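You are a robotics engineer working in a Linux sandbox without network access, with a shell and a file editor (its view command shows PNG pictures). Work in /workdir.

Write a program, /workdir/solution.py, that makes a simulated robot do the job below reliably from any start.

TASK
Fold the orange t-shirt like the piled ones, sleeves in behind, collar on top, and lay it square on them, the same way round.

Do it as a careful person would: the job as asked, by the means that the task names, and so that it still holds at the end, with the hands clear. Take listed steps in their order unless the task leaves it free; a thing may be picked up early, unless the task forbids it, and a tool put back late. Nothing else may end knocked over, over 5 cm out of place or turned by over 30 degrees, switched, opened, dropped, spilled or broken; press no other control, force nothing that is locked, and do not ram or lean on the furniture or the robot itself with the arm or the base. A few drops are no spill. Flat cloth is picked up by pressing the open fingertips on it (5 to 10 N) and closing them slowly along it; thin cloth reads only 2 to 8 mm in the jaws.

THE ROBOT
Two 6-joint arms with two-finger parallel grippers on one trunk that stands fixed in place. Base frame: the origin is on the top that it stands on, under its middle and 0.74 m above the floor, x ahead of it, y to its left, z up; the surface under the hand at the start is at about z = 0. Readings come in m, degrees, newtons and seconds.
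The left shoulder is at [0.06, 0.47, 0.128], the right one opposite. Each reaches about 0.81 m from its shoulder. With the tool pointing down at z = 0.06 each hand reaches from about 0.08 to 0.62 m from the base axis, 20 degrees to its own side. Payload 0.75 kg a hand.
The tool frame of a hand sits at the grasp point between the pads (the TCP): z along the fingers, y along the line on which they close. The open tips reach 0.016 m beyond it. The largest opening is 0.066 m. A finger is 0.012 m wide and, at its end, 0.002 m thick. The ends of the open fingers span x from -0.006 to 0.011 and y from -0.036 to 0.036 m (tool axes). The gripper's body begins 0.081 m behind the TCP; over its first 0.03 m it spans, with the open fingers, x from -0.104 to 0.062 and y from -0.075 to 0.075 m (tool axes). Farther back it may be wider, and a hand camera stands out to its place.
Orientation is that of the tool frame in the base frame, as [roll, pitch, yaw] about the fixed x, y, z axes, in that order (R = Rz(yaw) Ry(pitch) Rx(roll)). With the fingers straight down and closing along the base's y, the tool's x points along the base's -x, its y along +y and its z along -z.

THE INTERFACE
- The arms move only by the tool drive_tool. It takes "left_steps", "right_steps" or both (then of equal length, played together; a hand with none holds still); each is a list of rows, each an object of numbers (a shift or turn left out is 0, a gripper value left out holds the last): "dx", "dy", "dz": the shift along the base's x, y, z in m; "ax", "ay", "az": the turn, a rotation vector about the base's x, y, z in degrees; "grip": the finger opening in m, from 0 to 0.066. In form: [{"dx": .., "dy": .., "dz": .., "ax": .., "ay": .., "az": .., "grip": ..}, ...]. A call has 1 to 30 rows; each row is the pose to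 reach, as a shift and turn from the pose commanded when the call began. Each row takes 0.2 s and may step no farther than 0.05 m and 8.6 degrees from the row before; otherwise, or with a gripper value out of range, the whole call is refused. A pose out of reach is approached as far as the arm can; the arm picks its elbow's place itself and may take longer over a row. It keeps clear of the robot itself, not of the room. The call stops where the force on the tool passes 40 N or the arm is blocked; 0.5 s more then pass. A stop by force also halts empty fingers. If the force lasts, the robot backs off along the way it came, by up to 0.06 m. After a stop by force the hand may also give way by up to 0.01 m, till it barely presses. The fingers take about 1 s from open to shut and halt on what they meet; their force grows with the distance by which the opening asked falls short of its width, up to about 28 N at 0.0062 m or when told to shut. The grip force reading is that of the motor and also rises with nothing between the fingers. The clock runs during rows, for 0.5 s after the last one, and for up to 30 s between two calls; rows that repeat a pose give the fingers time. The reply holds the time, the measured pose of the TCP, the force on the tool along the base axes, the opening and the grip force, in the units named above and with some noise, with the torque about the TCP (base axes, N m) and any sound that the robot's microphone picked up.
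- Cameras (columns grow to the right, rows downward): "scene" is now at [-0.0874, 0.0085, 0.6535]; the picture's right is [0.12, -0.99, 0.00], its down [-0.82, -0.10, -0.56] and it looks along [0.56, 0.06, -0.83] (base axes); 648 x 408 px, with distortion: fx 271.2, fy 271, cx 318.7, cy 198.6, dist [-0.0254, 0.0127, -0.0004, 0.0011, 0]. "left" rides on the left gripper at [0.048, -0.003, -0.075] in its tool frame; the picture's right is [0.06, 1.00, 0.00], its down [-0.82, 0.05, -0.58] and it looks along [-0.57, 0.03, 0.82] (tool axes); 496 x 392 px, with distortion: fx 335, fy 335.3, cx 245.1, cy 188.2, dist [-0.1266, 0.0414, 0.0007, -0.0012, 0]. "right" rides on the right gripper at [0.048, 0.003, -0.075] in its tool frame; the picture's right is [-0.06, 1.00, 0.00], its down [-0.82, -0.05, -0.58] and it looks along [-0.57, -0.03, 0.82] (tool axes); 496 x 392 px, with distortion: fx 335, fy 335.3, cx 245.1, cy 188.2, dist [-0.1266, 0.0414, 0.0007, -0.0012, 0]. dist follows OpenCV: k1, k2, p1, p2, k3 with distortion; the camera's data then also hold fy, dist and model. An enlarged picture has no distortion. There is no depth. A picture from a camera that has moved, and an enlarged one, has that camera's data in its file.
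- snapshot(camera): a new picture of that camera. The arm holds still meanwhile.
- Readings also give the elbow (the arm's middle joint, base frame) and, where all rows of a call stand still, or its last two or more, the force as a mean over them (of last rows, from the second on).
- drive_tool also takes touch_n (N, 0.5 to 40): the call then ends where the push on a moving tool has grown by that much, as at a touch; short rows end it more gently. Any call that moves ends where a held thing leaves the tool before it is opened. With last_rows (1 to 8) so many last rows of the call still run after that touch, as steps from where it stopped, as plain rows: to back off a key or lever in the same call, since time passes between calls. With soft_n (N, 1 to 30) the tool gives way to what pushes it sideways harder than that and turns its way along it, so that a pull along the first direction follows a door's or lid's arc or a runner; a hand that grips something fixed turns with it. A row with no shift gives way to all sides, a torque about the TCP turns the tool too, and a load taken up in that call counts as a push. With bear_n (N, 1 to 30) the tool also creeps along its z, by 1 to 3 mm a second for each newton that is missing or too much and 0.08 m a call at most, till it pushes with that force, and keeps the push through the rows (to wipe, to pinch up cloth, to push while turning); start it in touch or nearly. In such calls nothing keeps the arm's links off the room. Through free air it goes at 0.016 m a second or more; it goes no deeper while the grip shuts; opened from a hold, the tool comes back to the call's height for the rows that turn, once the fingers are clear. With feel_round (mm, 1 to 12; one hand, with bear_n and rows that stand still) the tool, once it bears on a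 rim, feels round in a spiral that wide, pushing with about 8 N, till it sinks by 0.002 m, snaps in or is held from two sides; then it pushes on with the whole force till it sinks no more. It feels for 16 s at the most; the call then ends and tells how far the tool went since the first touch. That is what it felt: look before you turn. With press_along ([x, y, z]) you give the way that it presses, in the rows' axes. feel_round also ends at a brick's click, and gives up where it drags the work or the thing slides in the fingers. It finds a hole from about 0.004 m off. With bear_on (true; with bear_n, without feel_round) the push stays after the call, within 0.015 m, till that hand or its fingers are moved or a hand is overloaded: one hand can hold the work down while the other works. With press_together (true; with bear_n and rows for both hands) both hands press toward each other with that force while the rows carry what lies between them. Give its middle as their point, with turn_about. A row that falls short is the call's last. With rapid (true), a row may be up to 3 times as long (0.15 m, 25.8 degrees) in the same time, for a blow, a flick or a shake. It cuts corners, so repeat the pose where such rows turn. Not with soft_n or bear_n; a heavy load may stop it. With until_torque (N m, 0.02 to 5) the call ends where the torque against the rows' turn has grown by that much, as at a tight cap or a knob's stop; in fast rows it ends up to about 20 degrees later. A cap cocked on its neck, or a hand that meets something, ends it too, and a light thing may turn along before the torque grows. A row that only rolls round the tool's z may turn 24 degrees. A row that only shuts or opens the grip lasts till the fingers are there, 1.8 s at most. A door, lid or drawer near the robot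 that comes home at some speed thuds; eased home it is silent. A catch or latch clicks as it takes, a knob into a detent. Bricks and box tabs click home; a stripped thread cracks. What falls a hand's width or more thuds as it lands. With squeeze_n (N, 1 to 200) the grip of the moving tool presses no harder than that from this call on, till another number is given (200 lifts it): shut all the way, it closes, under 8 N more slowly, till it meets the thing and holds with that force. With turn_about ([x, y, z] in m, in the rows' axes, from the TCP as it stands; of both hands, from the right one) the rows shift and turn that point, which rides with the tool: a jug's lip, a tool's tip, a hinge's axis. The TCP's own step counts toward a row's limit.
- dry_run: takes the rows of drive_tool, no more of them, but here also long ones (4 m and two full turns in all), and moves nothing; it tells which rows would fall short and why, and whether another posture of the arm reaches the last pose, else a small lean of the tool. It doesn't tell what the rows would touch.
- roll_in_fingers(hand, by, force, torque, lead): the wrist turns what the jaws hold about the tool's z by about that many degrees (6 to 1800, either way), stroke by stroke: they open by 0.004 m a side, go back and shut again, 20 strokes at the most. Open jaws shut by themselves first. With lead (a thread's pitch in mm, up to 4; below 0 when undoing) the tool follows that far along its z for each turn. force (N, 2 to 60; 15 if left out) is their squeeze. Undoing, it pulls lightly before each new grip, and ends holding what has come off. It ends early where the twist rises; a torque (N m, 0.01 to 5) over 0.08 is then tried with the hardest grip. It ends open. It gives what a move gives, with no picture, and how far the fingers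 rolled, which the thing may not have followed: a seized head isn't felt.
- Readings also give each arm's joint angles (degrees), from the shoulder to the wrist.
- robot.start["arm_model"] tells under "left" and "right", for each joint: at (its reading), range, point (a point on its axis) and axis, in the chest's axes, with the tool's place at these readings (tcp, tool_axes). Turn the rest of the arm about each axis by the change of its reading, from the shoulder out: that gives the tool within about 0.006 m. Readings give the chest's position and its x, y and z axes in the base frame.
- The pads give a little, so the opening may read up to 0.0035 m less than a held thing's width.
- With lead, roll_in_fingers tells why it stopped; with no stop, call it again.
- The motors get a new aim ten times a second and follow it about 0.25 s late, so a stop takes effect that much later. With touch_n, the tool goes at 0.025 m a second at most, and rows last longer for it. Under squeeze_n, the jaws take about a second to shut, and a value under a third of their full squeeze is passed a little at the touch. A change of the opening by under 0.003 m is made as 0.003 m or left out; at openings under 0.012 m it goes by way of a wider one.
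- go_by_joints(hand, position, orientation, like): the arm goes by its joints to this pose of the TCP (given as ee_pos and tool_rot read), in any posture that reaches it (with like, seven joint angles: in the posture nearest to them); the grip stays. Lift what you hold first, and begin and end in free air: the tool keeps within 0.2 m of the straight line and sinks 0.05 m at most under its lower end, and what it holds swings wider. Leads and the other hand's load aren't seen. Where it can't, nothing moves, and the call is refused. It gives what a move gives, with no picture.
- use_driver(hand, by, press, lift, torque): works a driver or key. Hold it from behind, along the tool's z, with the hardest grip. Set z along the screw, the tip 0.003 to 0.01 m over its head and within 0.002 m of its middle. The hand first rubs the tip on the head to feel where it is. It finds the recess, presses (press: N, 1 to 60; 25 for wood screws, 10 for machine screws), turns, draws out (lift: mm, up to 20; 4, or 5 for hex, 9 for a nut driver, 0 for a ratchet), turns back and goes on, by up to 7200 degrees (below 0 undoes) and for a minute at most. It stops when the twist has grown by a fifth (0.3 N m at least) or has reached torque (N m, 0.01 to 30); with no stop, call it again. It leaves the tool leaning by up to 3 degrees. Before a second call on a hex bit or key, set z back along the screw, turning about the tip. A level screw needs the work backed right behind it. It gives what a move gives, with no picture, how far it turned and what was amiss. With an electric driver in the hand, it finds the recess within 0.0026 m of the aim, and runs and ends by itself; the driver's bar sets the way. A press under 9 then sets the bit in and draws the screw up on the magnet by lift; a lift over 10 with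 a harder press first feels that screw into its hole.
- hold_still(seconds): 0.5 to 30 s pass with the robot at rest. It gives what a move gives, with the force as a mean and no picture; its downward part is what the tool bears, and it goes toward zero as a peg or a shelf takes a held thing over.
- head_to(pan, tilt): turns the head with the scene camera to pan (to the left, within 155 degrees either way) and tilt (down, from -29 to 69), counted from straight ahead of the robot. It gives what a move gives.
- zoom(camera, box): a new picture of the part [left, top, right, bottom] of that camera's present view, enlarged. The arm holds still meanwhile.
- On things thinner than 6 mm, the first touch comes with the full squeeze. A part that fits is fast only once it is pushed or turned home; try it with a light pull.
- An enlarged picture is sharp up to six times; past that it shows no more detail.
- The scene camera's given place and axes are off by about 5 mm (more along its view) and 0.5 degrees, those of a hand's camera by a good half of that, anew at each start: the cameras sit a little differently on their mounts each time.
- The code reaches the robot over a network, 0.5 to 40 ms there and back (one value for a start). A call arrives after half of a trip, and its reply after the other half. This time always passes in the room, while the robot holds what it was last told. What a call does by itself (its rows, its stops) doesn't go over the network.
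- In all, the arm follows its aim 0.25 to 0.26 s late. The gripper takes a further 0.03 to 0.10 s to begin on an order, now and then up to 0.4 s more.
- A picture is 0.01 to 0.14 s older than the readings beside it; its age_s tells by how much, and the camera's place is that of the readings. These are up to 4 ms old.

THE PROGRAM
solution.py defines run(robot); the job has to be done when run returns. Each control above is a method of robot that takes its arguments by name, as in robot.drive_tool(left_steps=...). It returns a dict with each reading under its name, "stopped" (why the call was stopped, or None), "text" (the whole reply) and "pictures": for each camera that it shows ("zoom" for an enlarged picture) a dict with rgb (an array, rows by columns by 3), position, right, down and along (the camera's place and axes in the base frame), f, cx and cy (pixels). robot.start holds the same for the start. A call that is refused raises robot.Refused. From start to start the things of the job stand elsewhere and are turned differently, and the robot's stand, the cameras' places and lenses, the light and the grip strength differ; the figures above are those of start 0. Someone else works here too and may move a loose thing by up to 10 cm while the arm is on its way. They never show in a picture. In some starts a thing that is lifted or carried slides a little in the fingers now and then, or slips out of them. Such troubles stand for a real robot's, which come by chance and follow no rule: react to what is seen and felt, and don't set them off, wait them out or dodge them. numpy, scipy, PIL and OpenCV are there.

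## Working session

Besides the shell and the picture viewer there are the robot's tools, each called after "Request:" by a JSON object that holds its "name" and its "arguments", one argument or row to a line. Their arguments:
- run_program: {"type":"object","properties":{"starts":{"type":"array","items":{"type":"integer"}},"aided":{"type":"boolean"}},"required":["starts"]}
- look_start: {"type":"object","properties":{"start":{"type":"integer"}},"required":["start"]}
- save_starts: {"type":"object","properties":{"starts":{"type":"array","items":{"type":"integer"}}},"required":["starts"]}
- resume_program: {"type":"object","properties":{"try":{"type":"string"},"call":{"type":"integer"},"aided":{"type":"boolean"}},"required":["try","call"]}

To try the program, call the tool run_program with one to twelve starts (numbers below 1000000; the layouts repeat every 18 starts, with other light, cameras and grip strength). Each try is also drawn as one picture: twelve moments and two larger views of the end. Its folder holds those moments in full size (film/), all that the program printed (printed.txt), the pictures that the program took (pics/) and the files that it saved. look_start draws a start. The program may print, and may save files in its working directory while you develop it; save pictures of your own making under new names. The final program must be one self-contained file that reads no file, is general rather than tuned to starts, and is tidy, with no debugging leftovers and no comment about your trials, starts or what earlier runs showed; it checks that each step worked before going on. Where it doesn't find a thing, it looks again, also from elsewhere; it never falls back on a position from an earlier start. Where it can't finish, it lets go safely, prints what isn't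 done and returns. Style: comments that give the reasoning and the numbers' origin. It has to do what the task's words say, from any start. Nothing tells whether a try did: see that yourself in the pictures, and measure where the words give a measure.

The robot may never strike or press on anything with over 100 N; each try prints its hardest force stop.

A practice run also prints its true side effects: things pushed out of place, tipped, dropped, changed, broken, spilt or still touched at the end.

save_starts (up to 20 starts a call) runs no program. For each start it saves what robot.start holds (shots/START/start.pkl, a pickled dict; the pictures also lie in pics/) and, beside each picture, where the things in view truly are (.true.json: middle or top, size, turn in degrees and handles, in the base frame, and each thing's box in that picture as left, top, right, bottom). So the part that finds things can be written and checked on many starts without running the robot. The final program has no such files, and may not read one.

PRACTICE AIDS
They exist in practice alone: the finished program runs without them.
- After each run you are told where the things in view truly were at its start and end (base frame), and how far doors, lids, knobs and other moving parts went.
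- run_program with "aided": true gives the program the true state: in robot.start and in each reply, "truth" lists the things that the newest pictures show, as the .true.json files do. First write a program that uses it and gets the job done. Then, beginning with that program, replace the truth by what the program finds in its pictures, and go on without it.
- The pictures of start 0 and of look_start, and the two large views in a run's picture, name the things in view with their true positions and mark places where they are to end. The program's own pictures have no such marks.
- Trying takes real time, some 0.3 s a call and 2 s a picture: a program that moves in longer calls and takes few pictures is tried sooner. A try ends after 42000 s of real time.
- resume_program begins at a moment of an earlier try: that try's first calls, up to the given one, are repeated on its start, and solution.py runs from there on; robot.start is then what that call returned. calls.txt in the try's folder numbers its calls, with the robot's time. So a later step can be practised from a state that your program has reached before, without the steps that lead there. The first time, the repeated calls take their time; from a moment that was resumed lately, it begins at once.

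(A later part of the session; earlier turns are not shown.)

View /workdir/view/g.png

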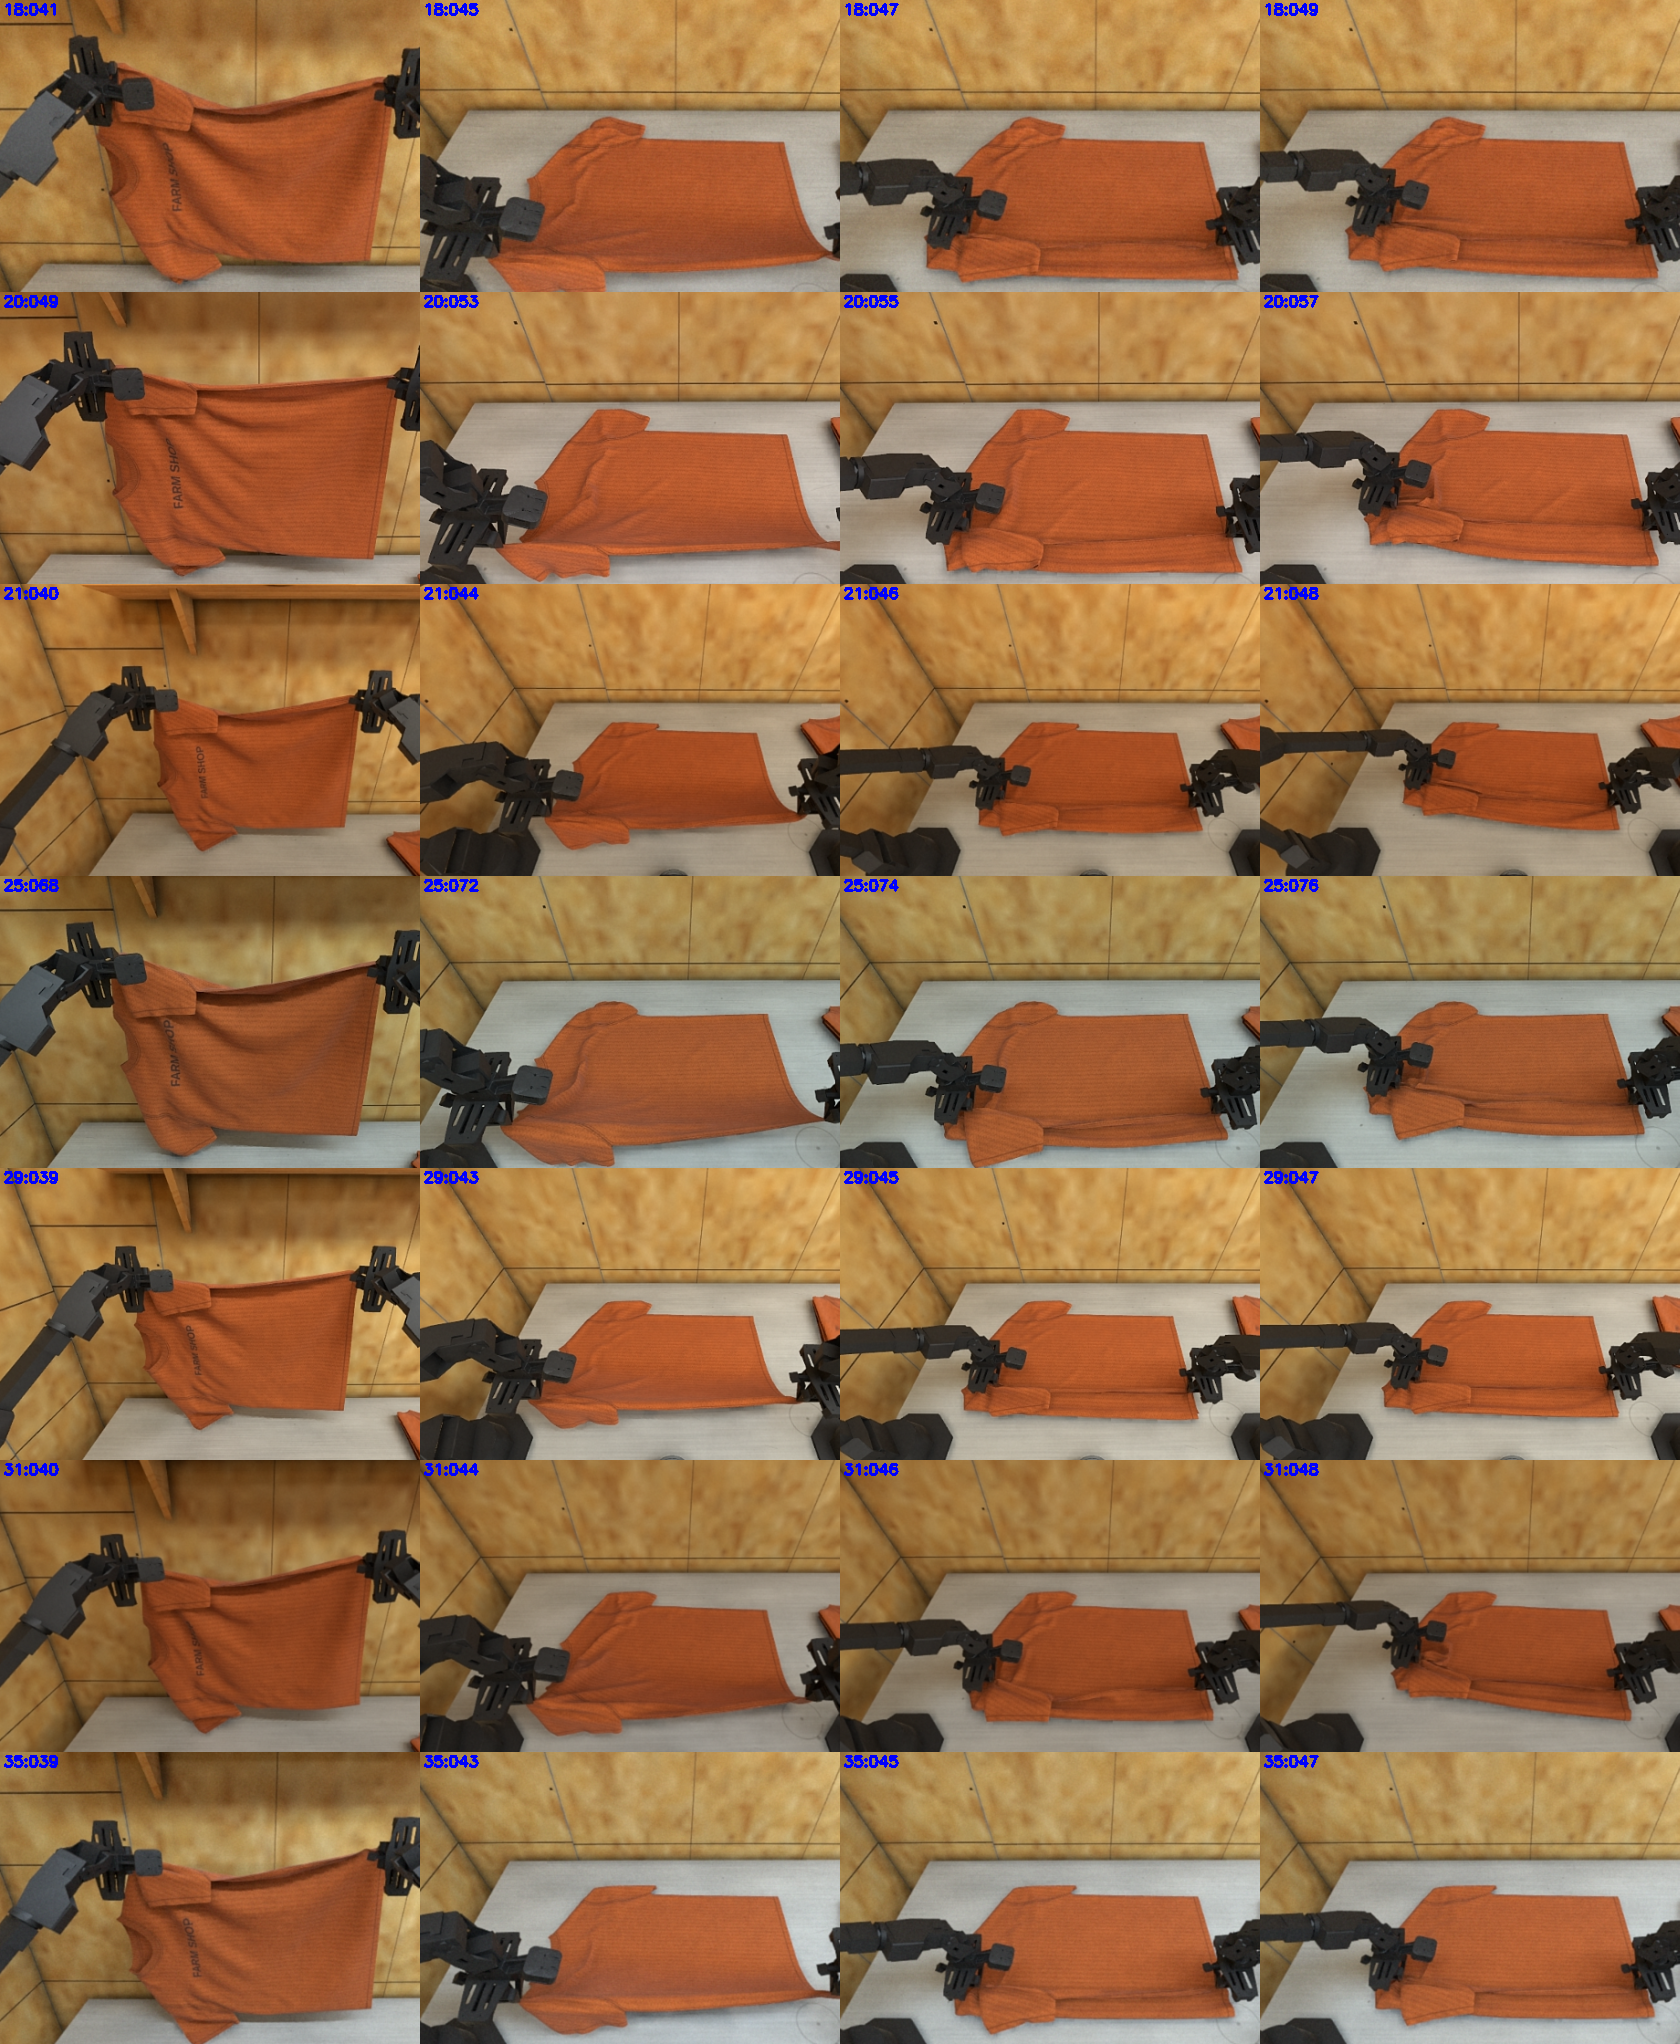

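```bash
cd /workdir; wc -l dev/sol.py; sed -n 1,420p dev/sol.py
```

```text
991 dev/sol.py
"""Fold the loose t-shirt like the piled ones and lay it square on them.

The shirt is hung by one long side and laid out on its front, both sides are folded in over its back and the hem is folded up. The
packet is then lifted by its folded end and laid over onto the pile, which brings the collar on top. Only one hand reaches the pile
where it stands, so it is pushed to where both do, and pushed back afterwards.

Lengths are in metres and angles in degrees, in the base frame unless a Frame is named.
"""
import re

import cv2
import numpy as np
from scipy import ndimage, optimize
from scipy.spatial.transform import Rotation, Slerp

HANDS = ('left', 'right')
UP = np.array([0.0, 0.0, 1.0])
PRESS_DOWN = [0, 0, -1]

# The arm, from its description and its model: TCP to fingertips, TCP to wrist, the length of a link, and the farthest that the wrist
# may be from the shoulder with the elbow still a little bent.
TIP, WRIST, LINK, REACH = 0.016, 0.2, 0.303, 0.575

P = dict(s=0.06, stop=0.14, far_u=0.31, far_turn=1.0, apex=0.44, top_pull=1.05, hem_deep=0.026, short=0.064, deep=0.036, sweep=0.035, press=7,
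         hem_sweep=0.03, fold_tilt=12, over=0.005, beyond=0.025, end_tilt=18, thin_tilt=2.5, droop=0.0, first=0.388, foot_loop=1)

# Outlines as the scene camera sees them. LOOSE: the shirt as it is left lying, in three panels with its back up; the origin is its
# right shoulder. PILED: a folded shirt about its middle, x toward the collar. HEAD: how far the shirt's upper edge lies below the
# collar's tips, by distance from the centre line.
LOOSE = np.array([(0.122, -0.158), (0.151, -0.142), (0.125, 0.334), (0.111, 0.421), (0.103, 0.580), (0.080, 0.584),
                  (-0.033, 0.490), (-0.019, 0.445), (-0.146, 0.432), (-0.140, -0.073), (0.055, -0.096), (0.095, -0.151)])
PILED = np.array([(0.163, 0.084), (0.146, 0.102), (0.142, 0.13), (0.132, 0.137), (-0.182, 0.134), (-0.182, -0.138), (0.135, -0.141),
                  (0.145, -0.133), (0.149, -0.08), (0.165, -0.063), (0.152, -0.03), (0.148, 0.01), (0.151, 0.05)])
HEAD = np.array([(0.04, 0.022), (0.077, 0.0), (0.093, 0.017), (0.14, 0.036)])
PILE_HALF = np.array([0.186, 0.143])
PILE_TOP = 0.039
PILE_FOOT = -0.182
SHIRT_LENGTH = 0.69


class Failed(Exception):
    """The job cannot go on."""


class Again(Failed):
    """The step went wrong in a way that letting go and looking again may cure."""


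def note(*a):
    print(*a)


def unit(angle):
    return np.array([np.cos(np.radians(angle)), np.sin(np.radians(angle))])


def azimuth(v):
    return float(np.degrees(np.arctan2(v[1], v[0])))


def wrap(angle):
    return (angle + 180.0) % 360.0 - 180.0


def at(xy, z):
    return np.array([xy[0], xy[1], z])


class Frame:
    """A place and a turn on the table."""

    def __init__(self, origin, angle):
        self.origin, self.angle = np.array(origin[:2], float), float(angle)
        self.x, self.y = unit(angle), unit(angle + 90)

    def world(self, p):
        return self.origin + np.asarray(p, float) @ np.array([self.x, self.y])

    def local(self, p):
        return (np.asarray(p, float)[..., :2] - self.origin) @ np.array([self.x, self.y]).T

    def toward(self, other, part):
        return Frame(self.origin + part * (other.origin - self.origin), self.angle + part * wrap(other.angle - self.angle))

    def near(self, other, distance, angle):
        return np.linalg.norm(other.origin - self.origin) < distance and abs(wrap(other.angle - self.angle)) < angle

    def __repr__(self):
        return f'Frame({np.round(self.origin, 3)}, {self.angle:.1f})'


# ---------------------------------------------------------------- seeing

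def project(cam, points):
    """Pixels of points in the base frame; far outside the picture for those that the lens cannot see."""
    d = points - cam['position']
    depth = d @ cam['along']
    depth = np.where(depth > 0.01, depth, np.nan)
    x, y = d @ cam['right'] / depth, d @ cam['down'] / depth
    r2 = x * x + y * y
    if 'dist' in cam:
        k1, k2, p1, p2, k3 = cam['dist']
        s = np.where(r2 < 3.0, 1 + k1 * r2 + k2 * r2 ** 2 + k3 * r2 ** 3, np.nan)
        x, y = x * s + 2 * p1 * x * y + p2 * (r2 + 2 * x * x), y * s + p1 * (r2 + 2 * y * y) + 2 * p2 * x * y
    uv = np.stack([cam['f'] * x + cam['cx'], cam.get('fy', cam['f']) * y + cam['cy']], -1)
    return np.nan_to_num(uv, nan=-100.0).astype(np.float32)


class Plan:
    """A picture redrawn as a map of the level plane at height z, each cell being cloth, bare or unseen."""

    def __init__(self, cam, z, low=(-0.05, -1.0), high=(0.8, 0.9), step=0.002):
        self.z, self.low, self.step, self.eye = z, np.array(low, float), step, np.array(cam['position'][:2])
        x, y = np.meshgrid(np.arange(low[0], high[0], step), np.arange(low[1], high[1], step), indexing='ij')
        self.xy = np.stack([x, y], -1)
        uv = project(cam, np.stack([x, y, np.full_like(x, z)], -1))
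        smooth = cv2.GaussianBlur(cam['rgb'].astype(np.float32), (0, 0), 0.8)
        rgb = cv2.remap(smooth, uv[..., 0], uv[..., 1], cv2.INTER_LINEAR)
        # The robot is black, so dark cells count as unseen. The weights of the logarithms sum to zero, which cancels the light's
        # strength, and they put the grey table and the yellow wall on the same side, away from orange.
        self.seen = rgb.max(-1) > 0.42 * np.percentile(smooth.max(-1), 90)
        self.cloth = self.seen & (np.log(rgb + 8) @ [1.0, -1.5, 0.5] > 0.12)

    def index(self, p):
        i = np.rint((np.asarray(p) - self.low) / self.step).astype(int)
        return tuple(np.clip(i[..., k], 0, self.seen.shape[k] - 1) for k in (0, 1))

    def blobs(self):
        """Masks of the patches of cloth that cover a fifth of a folded shirt or more."""
        labels, count = ndimage.label(ndimage.binary_opening(self.cloth, iterations=1))
        areas = np.bincount(labels.ravel()) * self.step ** 2
        return [ndimage.binary_fill_holes(labels == k) for k in range(1, count + 1) if areas[k] > 0.02]

    def rim(self, mask, facing=None):
        """Points of the outline that no arm hides; with facing, only those that face the camera or only those that do not."""
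        hidden = ndimage.binary_dilation(ndimage.binary_opening(~self.seen & ~mask, iterations=3), iterations=4)
        rim = mask & ~ndimage.binary_erosion(mask) & ~hidden
        if facing is not None:
            inward = np.stack(np.gradient(ndimage.gaussian_filter(mask.astype(float), 4)), -1)
            rim &= ((inward * (self.xy - self.eye)).sum(-1) > 0) == facing
        return self.xy[rim]

    def edge(self, p, out, inside=0.04, outside=0.05, mask=None):
        """How far from p, along out, the cloth ends; None unless bare table is seen just beyond it or beyond its shadow."""
        mask = self.cloth if mask is None else mask
        t = np.arange(outside, -inside, -0.001)
        found = []
        for side in (-0.004, 0.0, 0.004):
            i = self.index(p + side * np.array([-out[1], out[0]]) + t[:, None] * out)
            on, bare = mask[i], self.seen[i] & ~mask[i]
            starts = [k for k in range(4, len(t) - 5) if on[k:k + 5].all() and not on[k - 1]]
            if starts and bare[max(0, starts[0] - 18):starts[0]].sum() >= 3:
                found.append(t[starts[0]])
        return float(np.median(found)) if len(found) >= 2 else None


def outline_distance(polygon, points):
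    a, b = polygon, np.roll(polygon, -1, 0)
    d = points[:, None] - a
    t = np.clip((d * (b - a)).sum(-1) / ((b - a) ** 2).sum(-1), 0, 1)
    return np.linalg.norm(d - t[..., None] * (b - a), axis=-1).min(1)


def fit_outline(polygon, rim, angles, centre, weight=1.0):
    """The Frame that lays the polygon on the rim's points, and the share of them that then lie on it."""
    if len(rim) < 50:
        return None, 0.0
    some = slice(None, None, max(1, len(rim) // 300))
    rim, weight = rim[some], np.broadcast_to(weight, len(rim))[some]
    distance = lambda q: outline_distance(polygon, Frame(q, q[2] * 100).local(rim))
    middle = (polygon.max(0) + polygon.min(0)) / 2
    fits = [optimize.least_squares(lambda q: weight * distance(q), [*(centre - Frame((0, 0), angle).world(middle)), angle / 100],
                                   loss='soft_l1', f_scale=0.004, max_nfev=40) for angle in angles]
    best = min(fits, key=lambda fit: fit.cost).x
    return Frame(best, wrap(best[2] * 100)), float(np.average(distance(best) < 0.012, weights=weight))


def fit_line(t, value):
    """A straight line through most of the values, leaving out the worst."""
    keep = np.ones(len(t), bool)
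    for _ in range(4):
        line = np.polyfit(t[keep], value[keep], 1)
        error = np.abs(np.polyval(line, t) - value)
        keep = error <= max(0.004, np.percentile(error, 70))
    return line


class Shape:
    """The shirt lying flat, at any stage of folding. Its frame's y points to the collar; low and high are the lines of its sides."""

    def __init__(self, plan, mask, collar_about, straight):
        self.plan, self.mask, self.straight = plan, mask, straight
        self.points = plan.xy[mask]
        box = cv2.minAreaRect((self.points * 1000).astype(np.float32))
        if min(box[1]) < 220:
            raise Failed('the shirt is bunched up')
        self.frame = Frame(self.points.mean(0), collar_about - 90 + ((box[2] - collar_about + 45) % 90 - 45))
        for _ in range(2):
            self.measure()
            self.frame = Frame(self.frame.origin, self.frame.angle - np.degrees(np.arctan((self.low[0] + self.high[0]) / 2)))
        self.measure()

    def profile(self, axis):
        """Stations 4 mm apart along one axis, with the cloth's least and greatest reach along the other."""
        q = self.frame.local(self.points)
        cell = np.rint(q[:, axis] / 0.004).astype(int)
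        cells = np.unique(cell)
        return cells * 0.004, ndimage.minimum(q[:, 1 - axis], cell, cells), ndimage.maximum(q[:, 1 - axis], cell, cells)

    def measure(self):
        y, low, high = self.profile(1)
        body = (y > y[0] + 0.04) & (y < y[-1] - 0.08)
        # While the far sleeve is still spread, that side is straight only up to the armpit.
        part = body & (y < y[0] + self.straight)
        self.low, self.high = fit_line(y[body], low[body]), fit_line(y[part], high[part])
        x, foot, head = self.profile(0)
        self.foot = float(np.median(foot))
        self.area = len(self.points) * self.plan.step ** 2
        # The collar is the pair of peaks, 0.154 apart as in HEAD, that stands highest and has the deepest dip between.
        gap = round(0.154 / 0.004)
        peak = ndimage.maximum_filter1d(head, 5)
        score = [peak[k] + peak[k + gap] - np.median(head[k + 8:k + gap - 8]) for k in range(len(x) - gap)]
        k = int(np.argmax(ndimage.uniform_filter1d(np.array(score), 5, mode='nearest')))
        self.collar = np.array([(x[k] + x[k + gap]) / 2, (peak[k] + peak[k + gap]) / 2])
        self.notch = float(self.collar[1] - np.median(head[k + 8:k + gap - 8]))
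        self.length = self.collar[1] - self.foot

    def side(self, sign, y):
        return float(np.polyval(self.high if sign > 0 else self.low, y))

    def width(self, y):
        return self.side(1, y) - self.side(-1, y)

    def outward(self, sign):
        slope = (self.high if sign > 0 else self.low)[0]
        return sign * unit(self.frame.angle - np.degrees(np.arctan(slope)))

    def edge_point(self, sign, y):
        p = self.frame.world((self.side(sign, y), y))
        out = self.outward(sign)
        return p + (self.plan.edge(p, out, mask=self.mask) or 0.0) * out

    def corner(self, sign):
        """The y at which the foot end meets one side."""
        p = self.edge_point(sign, self.foot + 0.03) - 0.024 * self.outward(sign)
        return self.frame.local(p - (self.plan.edge(p, -self.frame.y, 0.04, 0.1, self.mask) or 0.03) * self.frame.y)[1]

    def __repr__(self):
        c = self.collar
        return (f'Shape {self.frame} length {self.length:.3f} widths {self.width(c[1] - 0.06):.3f} {self.width(self.foot + 0.02):.3f} '
                f'collar->low {c[0] - self.side(-1, c[1] - 0.06):.3f} ->high {self.side(1, c[1] - 0.06) - c[0]:.3f} notch {self.notch:.3f} area {self.area:.3f}')


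# ---------------------------------------------------------------- moving

def pointing(yaw):
    """Fingers straight down, the gripper's long side toward yaw and its camera on the other."""
    return Rotation.from_euler('z', yaw, degrees=True) * Rotation.from_euler('y', 180, degrees=True)


def leaned(rot, tilt, toward):
    """rot, tilted so that the fingertips lead in the direction toward."""
    return Rotation.from_rotvec(np.radians(tilt) * at(unit(toward - 90), 0)) * rot


def tcp(tip, rot):
    return tip - rot.apply(TIP * UP), rot


# All the ways in which the tool may be swung off a wished orientation without rolling it, and where its z then points.
SWINGS = np.stack(np.meshgrid(np.arange(-132, 133, 3), np.arange(-99, 100, 3), [0]), -1).reshape(-1, 3)
SWUNG = Rotation.from_rotvec(SWINGS, degrees=True).apply(UP)


class Arms:
    """Both arms, driven through poses given as (TCP position, Rotation)."""

    def __init__(self, robot):
        self.robot, self.last = robot, robot.start
        chest = np.array(robot.start['chest position'])
        self.shoulder = {h: chest + robot.start['arm_model'][h]['point'][1] for h in HANDS}

    def pos(self, hand):
        return np.array(self.last[hand + '_ee_pos'], float)

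    def rot(self, hand):
        return Rotation.from_euler('xyz', self.last[hand + '_tool_rot'], degrees=True)

    def width(self, hand):
        return self.last[hand + '_width']

    def push(self, hand):
        return self.last[hand + '_wrist_force'][2]

    def tip(self, hand):
        return self.pos(hand) + self.rot(hand).apply(TIP * UP)

    def strain(self, hand, tip, along):
        """By how many mm and degrees a pose exceeds the arm's reach and the wrist's bend (22 keeps it off its singular pose)."""
        wrist = tip - (WRIST + TIP) * along - self.shoulder[hand]
        far, flat = np.linalg.norm(wrist, axis=-1), np.linalg.norm(wrist[..., :2], axis=-1)
        slope = np.arctan2(wrist[..., 2], flat) - np.arccos(np.minimum(1.0, far / (2 * LINK)))
        cosine = np.cos(slope) * (wrist * along)[..., :2].sum(-1) / flat + np.sin(slope) * along[..., 2]
        bend = np.degrees(np.arccos(np.clip(cosine, -1, 1)))
        return np.maximum(0.0, far - REACH) * 1000 + np.maximum(0.0, bend - 116) + np.maximum(0.0, 22 - bend)

    def pose(self, hand, tip, wish, stiff=(1, 3)):
        """The reachable pose with the fingertips at tip that is nearest to wish; stiff prices swings about the tool's x and y."""
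        cost = 5 * self.strain(hand, tip, SWUNG @ wish.as_matrix().T) + np.linalg.norm(SWINGS[:, :2] * stiff, axis=1)
        return tcp(tip, wish * Rotation.from_rotvec(SWINGS[np.argmin(cost)], degrees=True))

    def touching(self, hand, xy, wish):
        """An orientation for xy on the table, swung only about the line of the fingertips, so that both still touch."""
        rot = self.pose(hand, at(xy, 0.04), wish, (1000, 1))[1]
        along = rot.apply(UP)
        if self.strain(hand, at(xy, 0.04), along) > 15 or along[2] > -0.55:
            raise Failed('the shirt is out of reach')
        return rot

    def shifted(self, hands, shift):
        return {h: self.pose(h, self.tip(h) + shift, self.rot(h), (1, 1)) for h in hands}

    def drive(self, rows, **options):
        try:
            self.last = self.robot.drive_tool(**{h + '_steps': r for h, r in rows.items()}, **options)
        except self.robot.Refused as refusal:
            note('  REFUSED', refusal)
            self.last = dict(self.robot.hold_still(seconds=0.5), stopped=str(refusal))
        return self.last['stopped']

    def still(self, hands, rows, **options):
        return self.drive({h: rows for h in hands}, **options)

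    def rows(self, path, speed):
        """Rows from the measured pose through the path's stops, each with the number of stops that are done after it.

        The robot adds them to the commanded pose, which takes out the sag that the soft joints have just now.
        """
        start = now = {h: (self.pos(h), self.rot(h)) for h in path[0]}
        for k, stop in enumerate(path):
            # A row lasts 0.2 s and may turn 8.6 degrees.
            count = max(max(np.linalg.norm(stop[h][0] - now[h][0]) / (0.2 * speed),
                            np.degrees((stop[h][1] * now[h][1].inv()).magnitude()) / 8.0) for h in now)
            turn = {h: Slerp([0, 1], Rotation.concatenate([now[h][1], stop[h][1]])) for h in now}
            for f in np.linspace(0, 1, max(1, int(np.ceil(count))) + 1)[1:]:
                values = {h: (*(now[h][0] + f * (stop[h][0] - now[h][0]) - start[h][0]),
                              *(turn[h](f) * start[h][1].inv()).as_rotvec(degrees=True)) for h in now}
                yield k + int(f), {h: dict(zip(('dx', 'dy', 'dz', 'ax', 'ay', 'az'), map(float, v))) for h, v in values.items()}
            now = stop

    def follow(self, path, speed=0.2, grip=None, **options):
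        """Go through the path's stops (a pose for each moving hand); returns why the robot stopped, or None."""
        fingers = {} if grip is None else {'grip': grip}
        fell_short = False
        while path:
            done, rows = zip(*list(self.rows(path, speed))[:30])
            if self.drive({h: [{**row[h], **fingers} for row in rows] for h in path[0]}, **options):
                return self.last['stopped']
            # A row out of reach ends the call. Its stop is tried once more from there, and then left out.
            short = re.search(r'out of reach[^\n]*?row (\d+)', self.last['text'])
            reached = done[min(int(short[1]), len(done)) - 1] if short else done[-1]
            path = path[max(reached, 1 if short and fell_short else 0):]
            fell_short = bool(short)
        return None


# ---------------------------------------------------------------- steering the pile

def arc(pose, length, bend):
    """Where a pile at (x, y, angle) ends when it is pushed sideways by length (to its left if above 0), bending by radians a metre.

    Its side stays flush with the two fingertips, so it runs like a cart and has to be steered like one.
    """
    turn = bend * length
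    chord, mean = length * np.sinc(turn / 2 / np.pi), np.radians(pose[2]) + turn / 2
    return pose[0] - chord * np.sin(mean), pose[1] + chord * np.cos(mean), pose[2] + np.degrees(turn)


def crowding(pose, plate):
    """By how much a pile comes nearer than 0.135 to the middle of the right arm's plate (radius 0.115) or leaves the table."""
    c, s = np.cos(np.radians(pose[2])), np.sin(np.radians(pose[2]))
    dx, dy = plate[0] - pose[0], plate[1] - pose[1]
    gap = np.hypot(np.maximum(np.abs(dx * c + dy * s) - PILE_HALF[0], 0), np.maximum(np.abs(dy * c - dx * s) - PILE_HALF[1], 0))
    return np.maximum.reduce([0.135 - gap, pose[0] - 0.51, 0.34 - pose[0], pose[1] + 0.135, -0.72 - pose[1], 0 * gap])


def plan_push(pile, miss, plate):
    """The first of at most two arcs (length, bend) that bring miss(x, y, angle) well under 1."""
    # A bend of 2.2 puts the outer fingertip 0.13 from the side's middle, still on the shirts.
    length, bend = (g.ravel() for g in np.meshgrid(np.r_[-0.3:-0.02:0.015, 0.03:0.301:0.015, 0.0], np.linspace(-2.2, 2.2, 23)))
    start = (*pile.origin, pile.angle)
    middle = [v[:, None] for v in arc(start, length, bend)]
    # Few, short and straight pushes are the surest. Crowding is dear, beyond what the pile has where it stands.
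    price = 0.5 * (length != 0) + np.abs(length) * (0.3 + 0.1 * bend ** 2) + length ** 2
    crowded = lambda pose: np.maximum.reduce([crowding(arc(pose, f * length, bend), plate) for f in (0.25, 0.5, 0.75, 1)])
    dear = lambda pose: price + 300 * np.maximum(crowded(pose) - crowding(start, plate), 0)
    cost = dear(start) + (dear(middle) + 2 * np.maximum(miss(*arc(middle, length, bend)), 0.4)).min(1)
    k = np.argmin(np.where(length == 0, np.inf, cost))
    return float(length[k]), float(bend[k])


def around(goal, distance, angle):
    """A measure of the pile's pose that is under 1 near goal."""
    return lambda x, y, turn: np.maximum(np.hypot(x - goal.origin[0], y - goal.origin[1]) / distance, np.abs(turn - goal.angle) / angle)


def in_reach_of_both(x, y, turn):
    """Under 1 where the left hand reaches over the pile's collar and the right one, at its foot, is clear of the camera's post."""
    least, most = 0.347 + 0.0018 * turn, 0.39 + 0.004 * turn + 0.65 * (y + 0.15)
    return np.maximum.reduce([1 + (least - x) / 0.025, 1 + (x - most) / 0.025, np.abs(y + 0.162) / 0.03, np.abs(turn - 11) / 13])


# ---------------------------------------------------------------- the job

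class Grip:
    """A place on the cloth's edge to be taken between one finger on the cloth and one on the table.

    out points off the cloth there; near a corner, end points to the other edge, which is kept margin away. The inner finger lands
    deep inside. tilt raises it by the cloth's thickness, so that the outer one scrapes the table and gets under the edge.
    """
```

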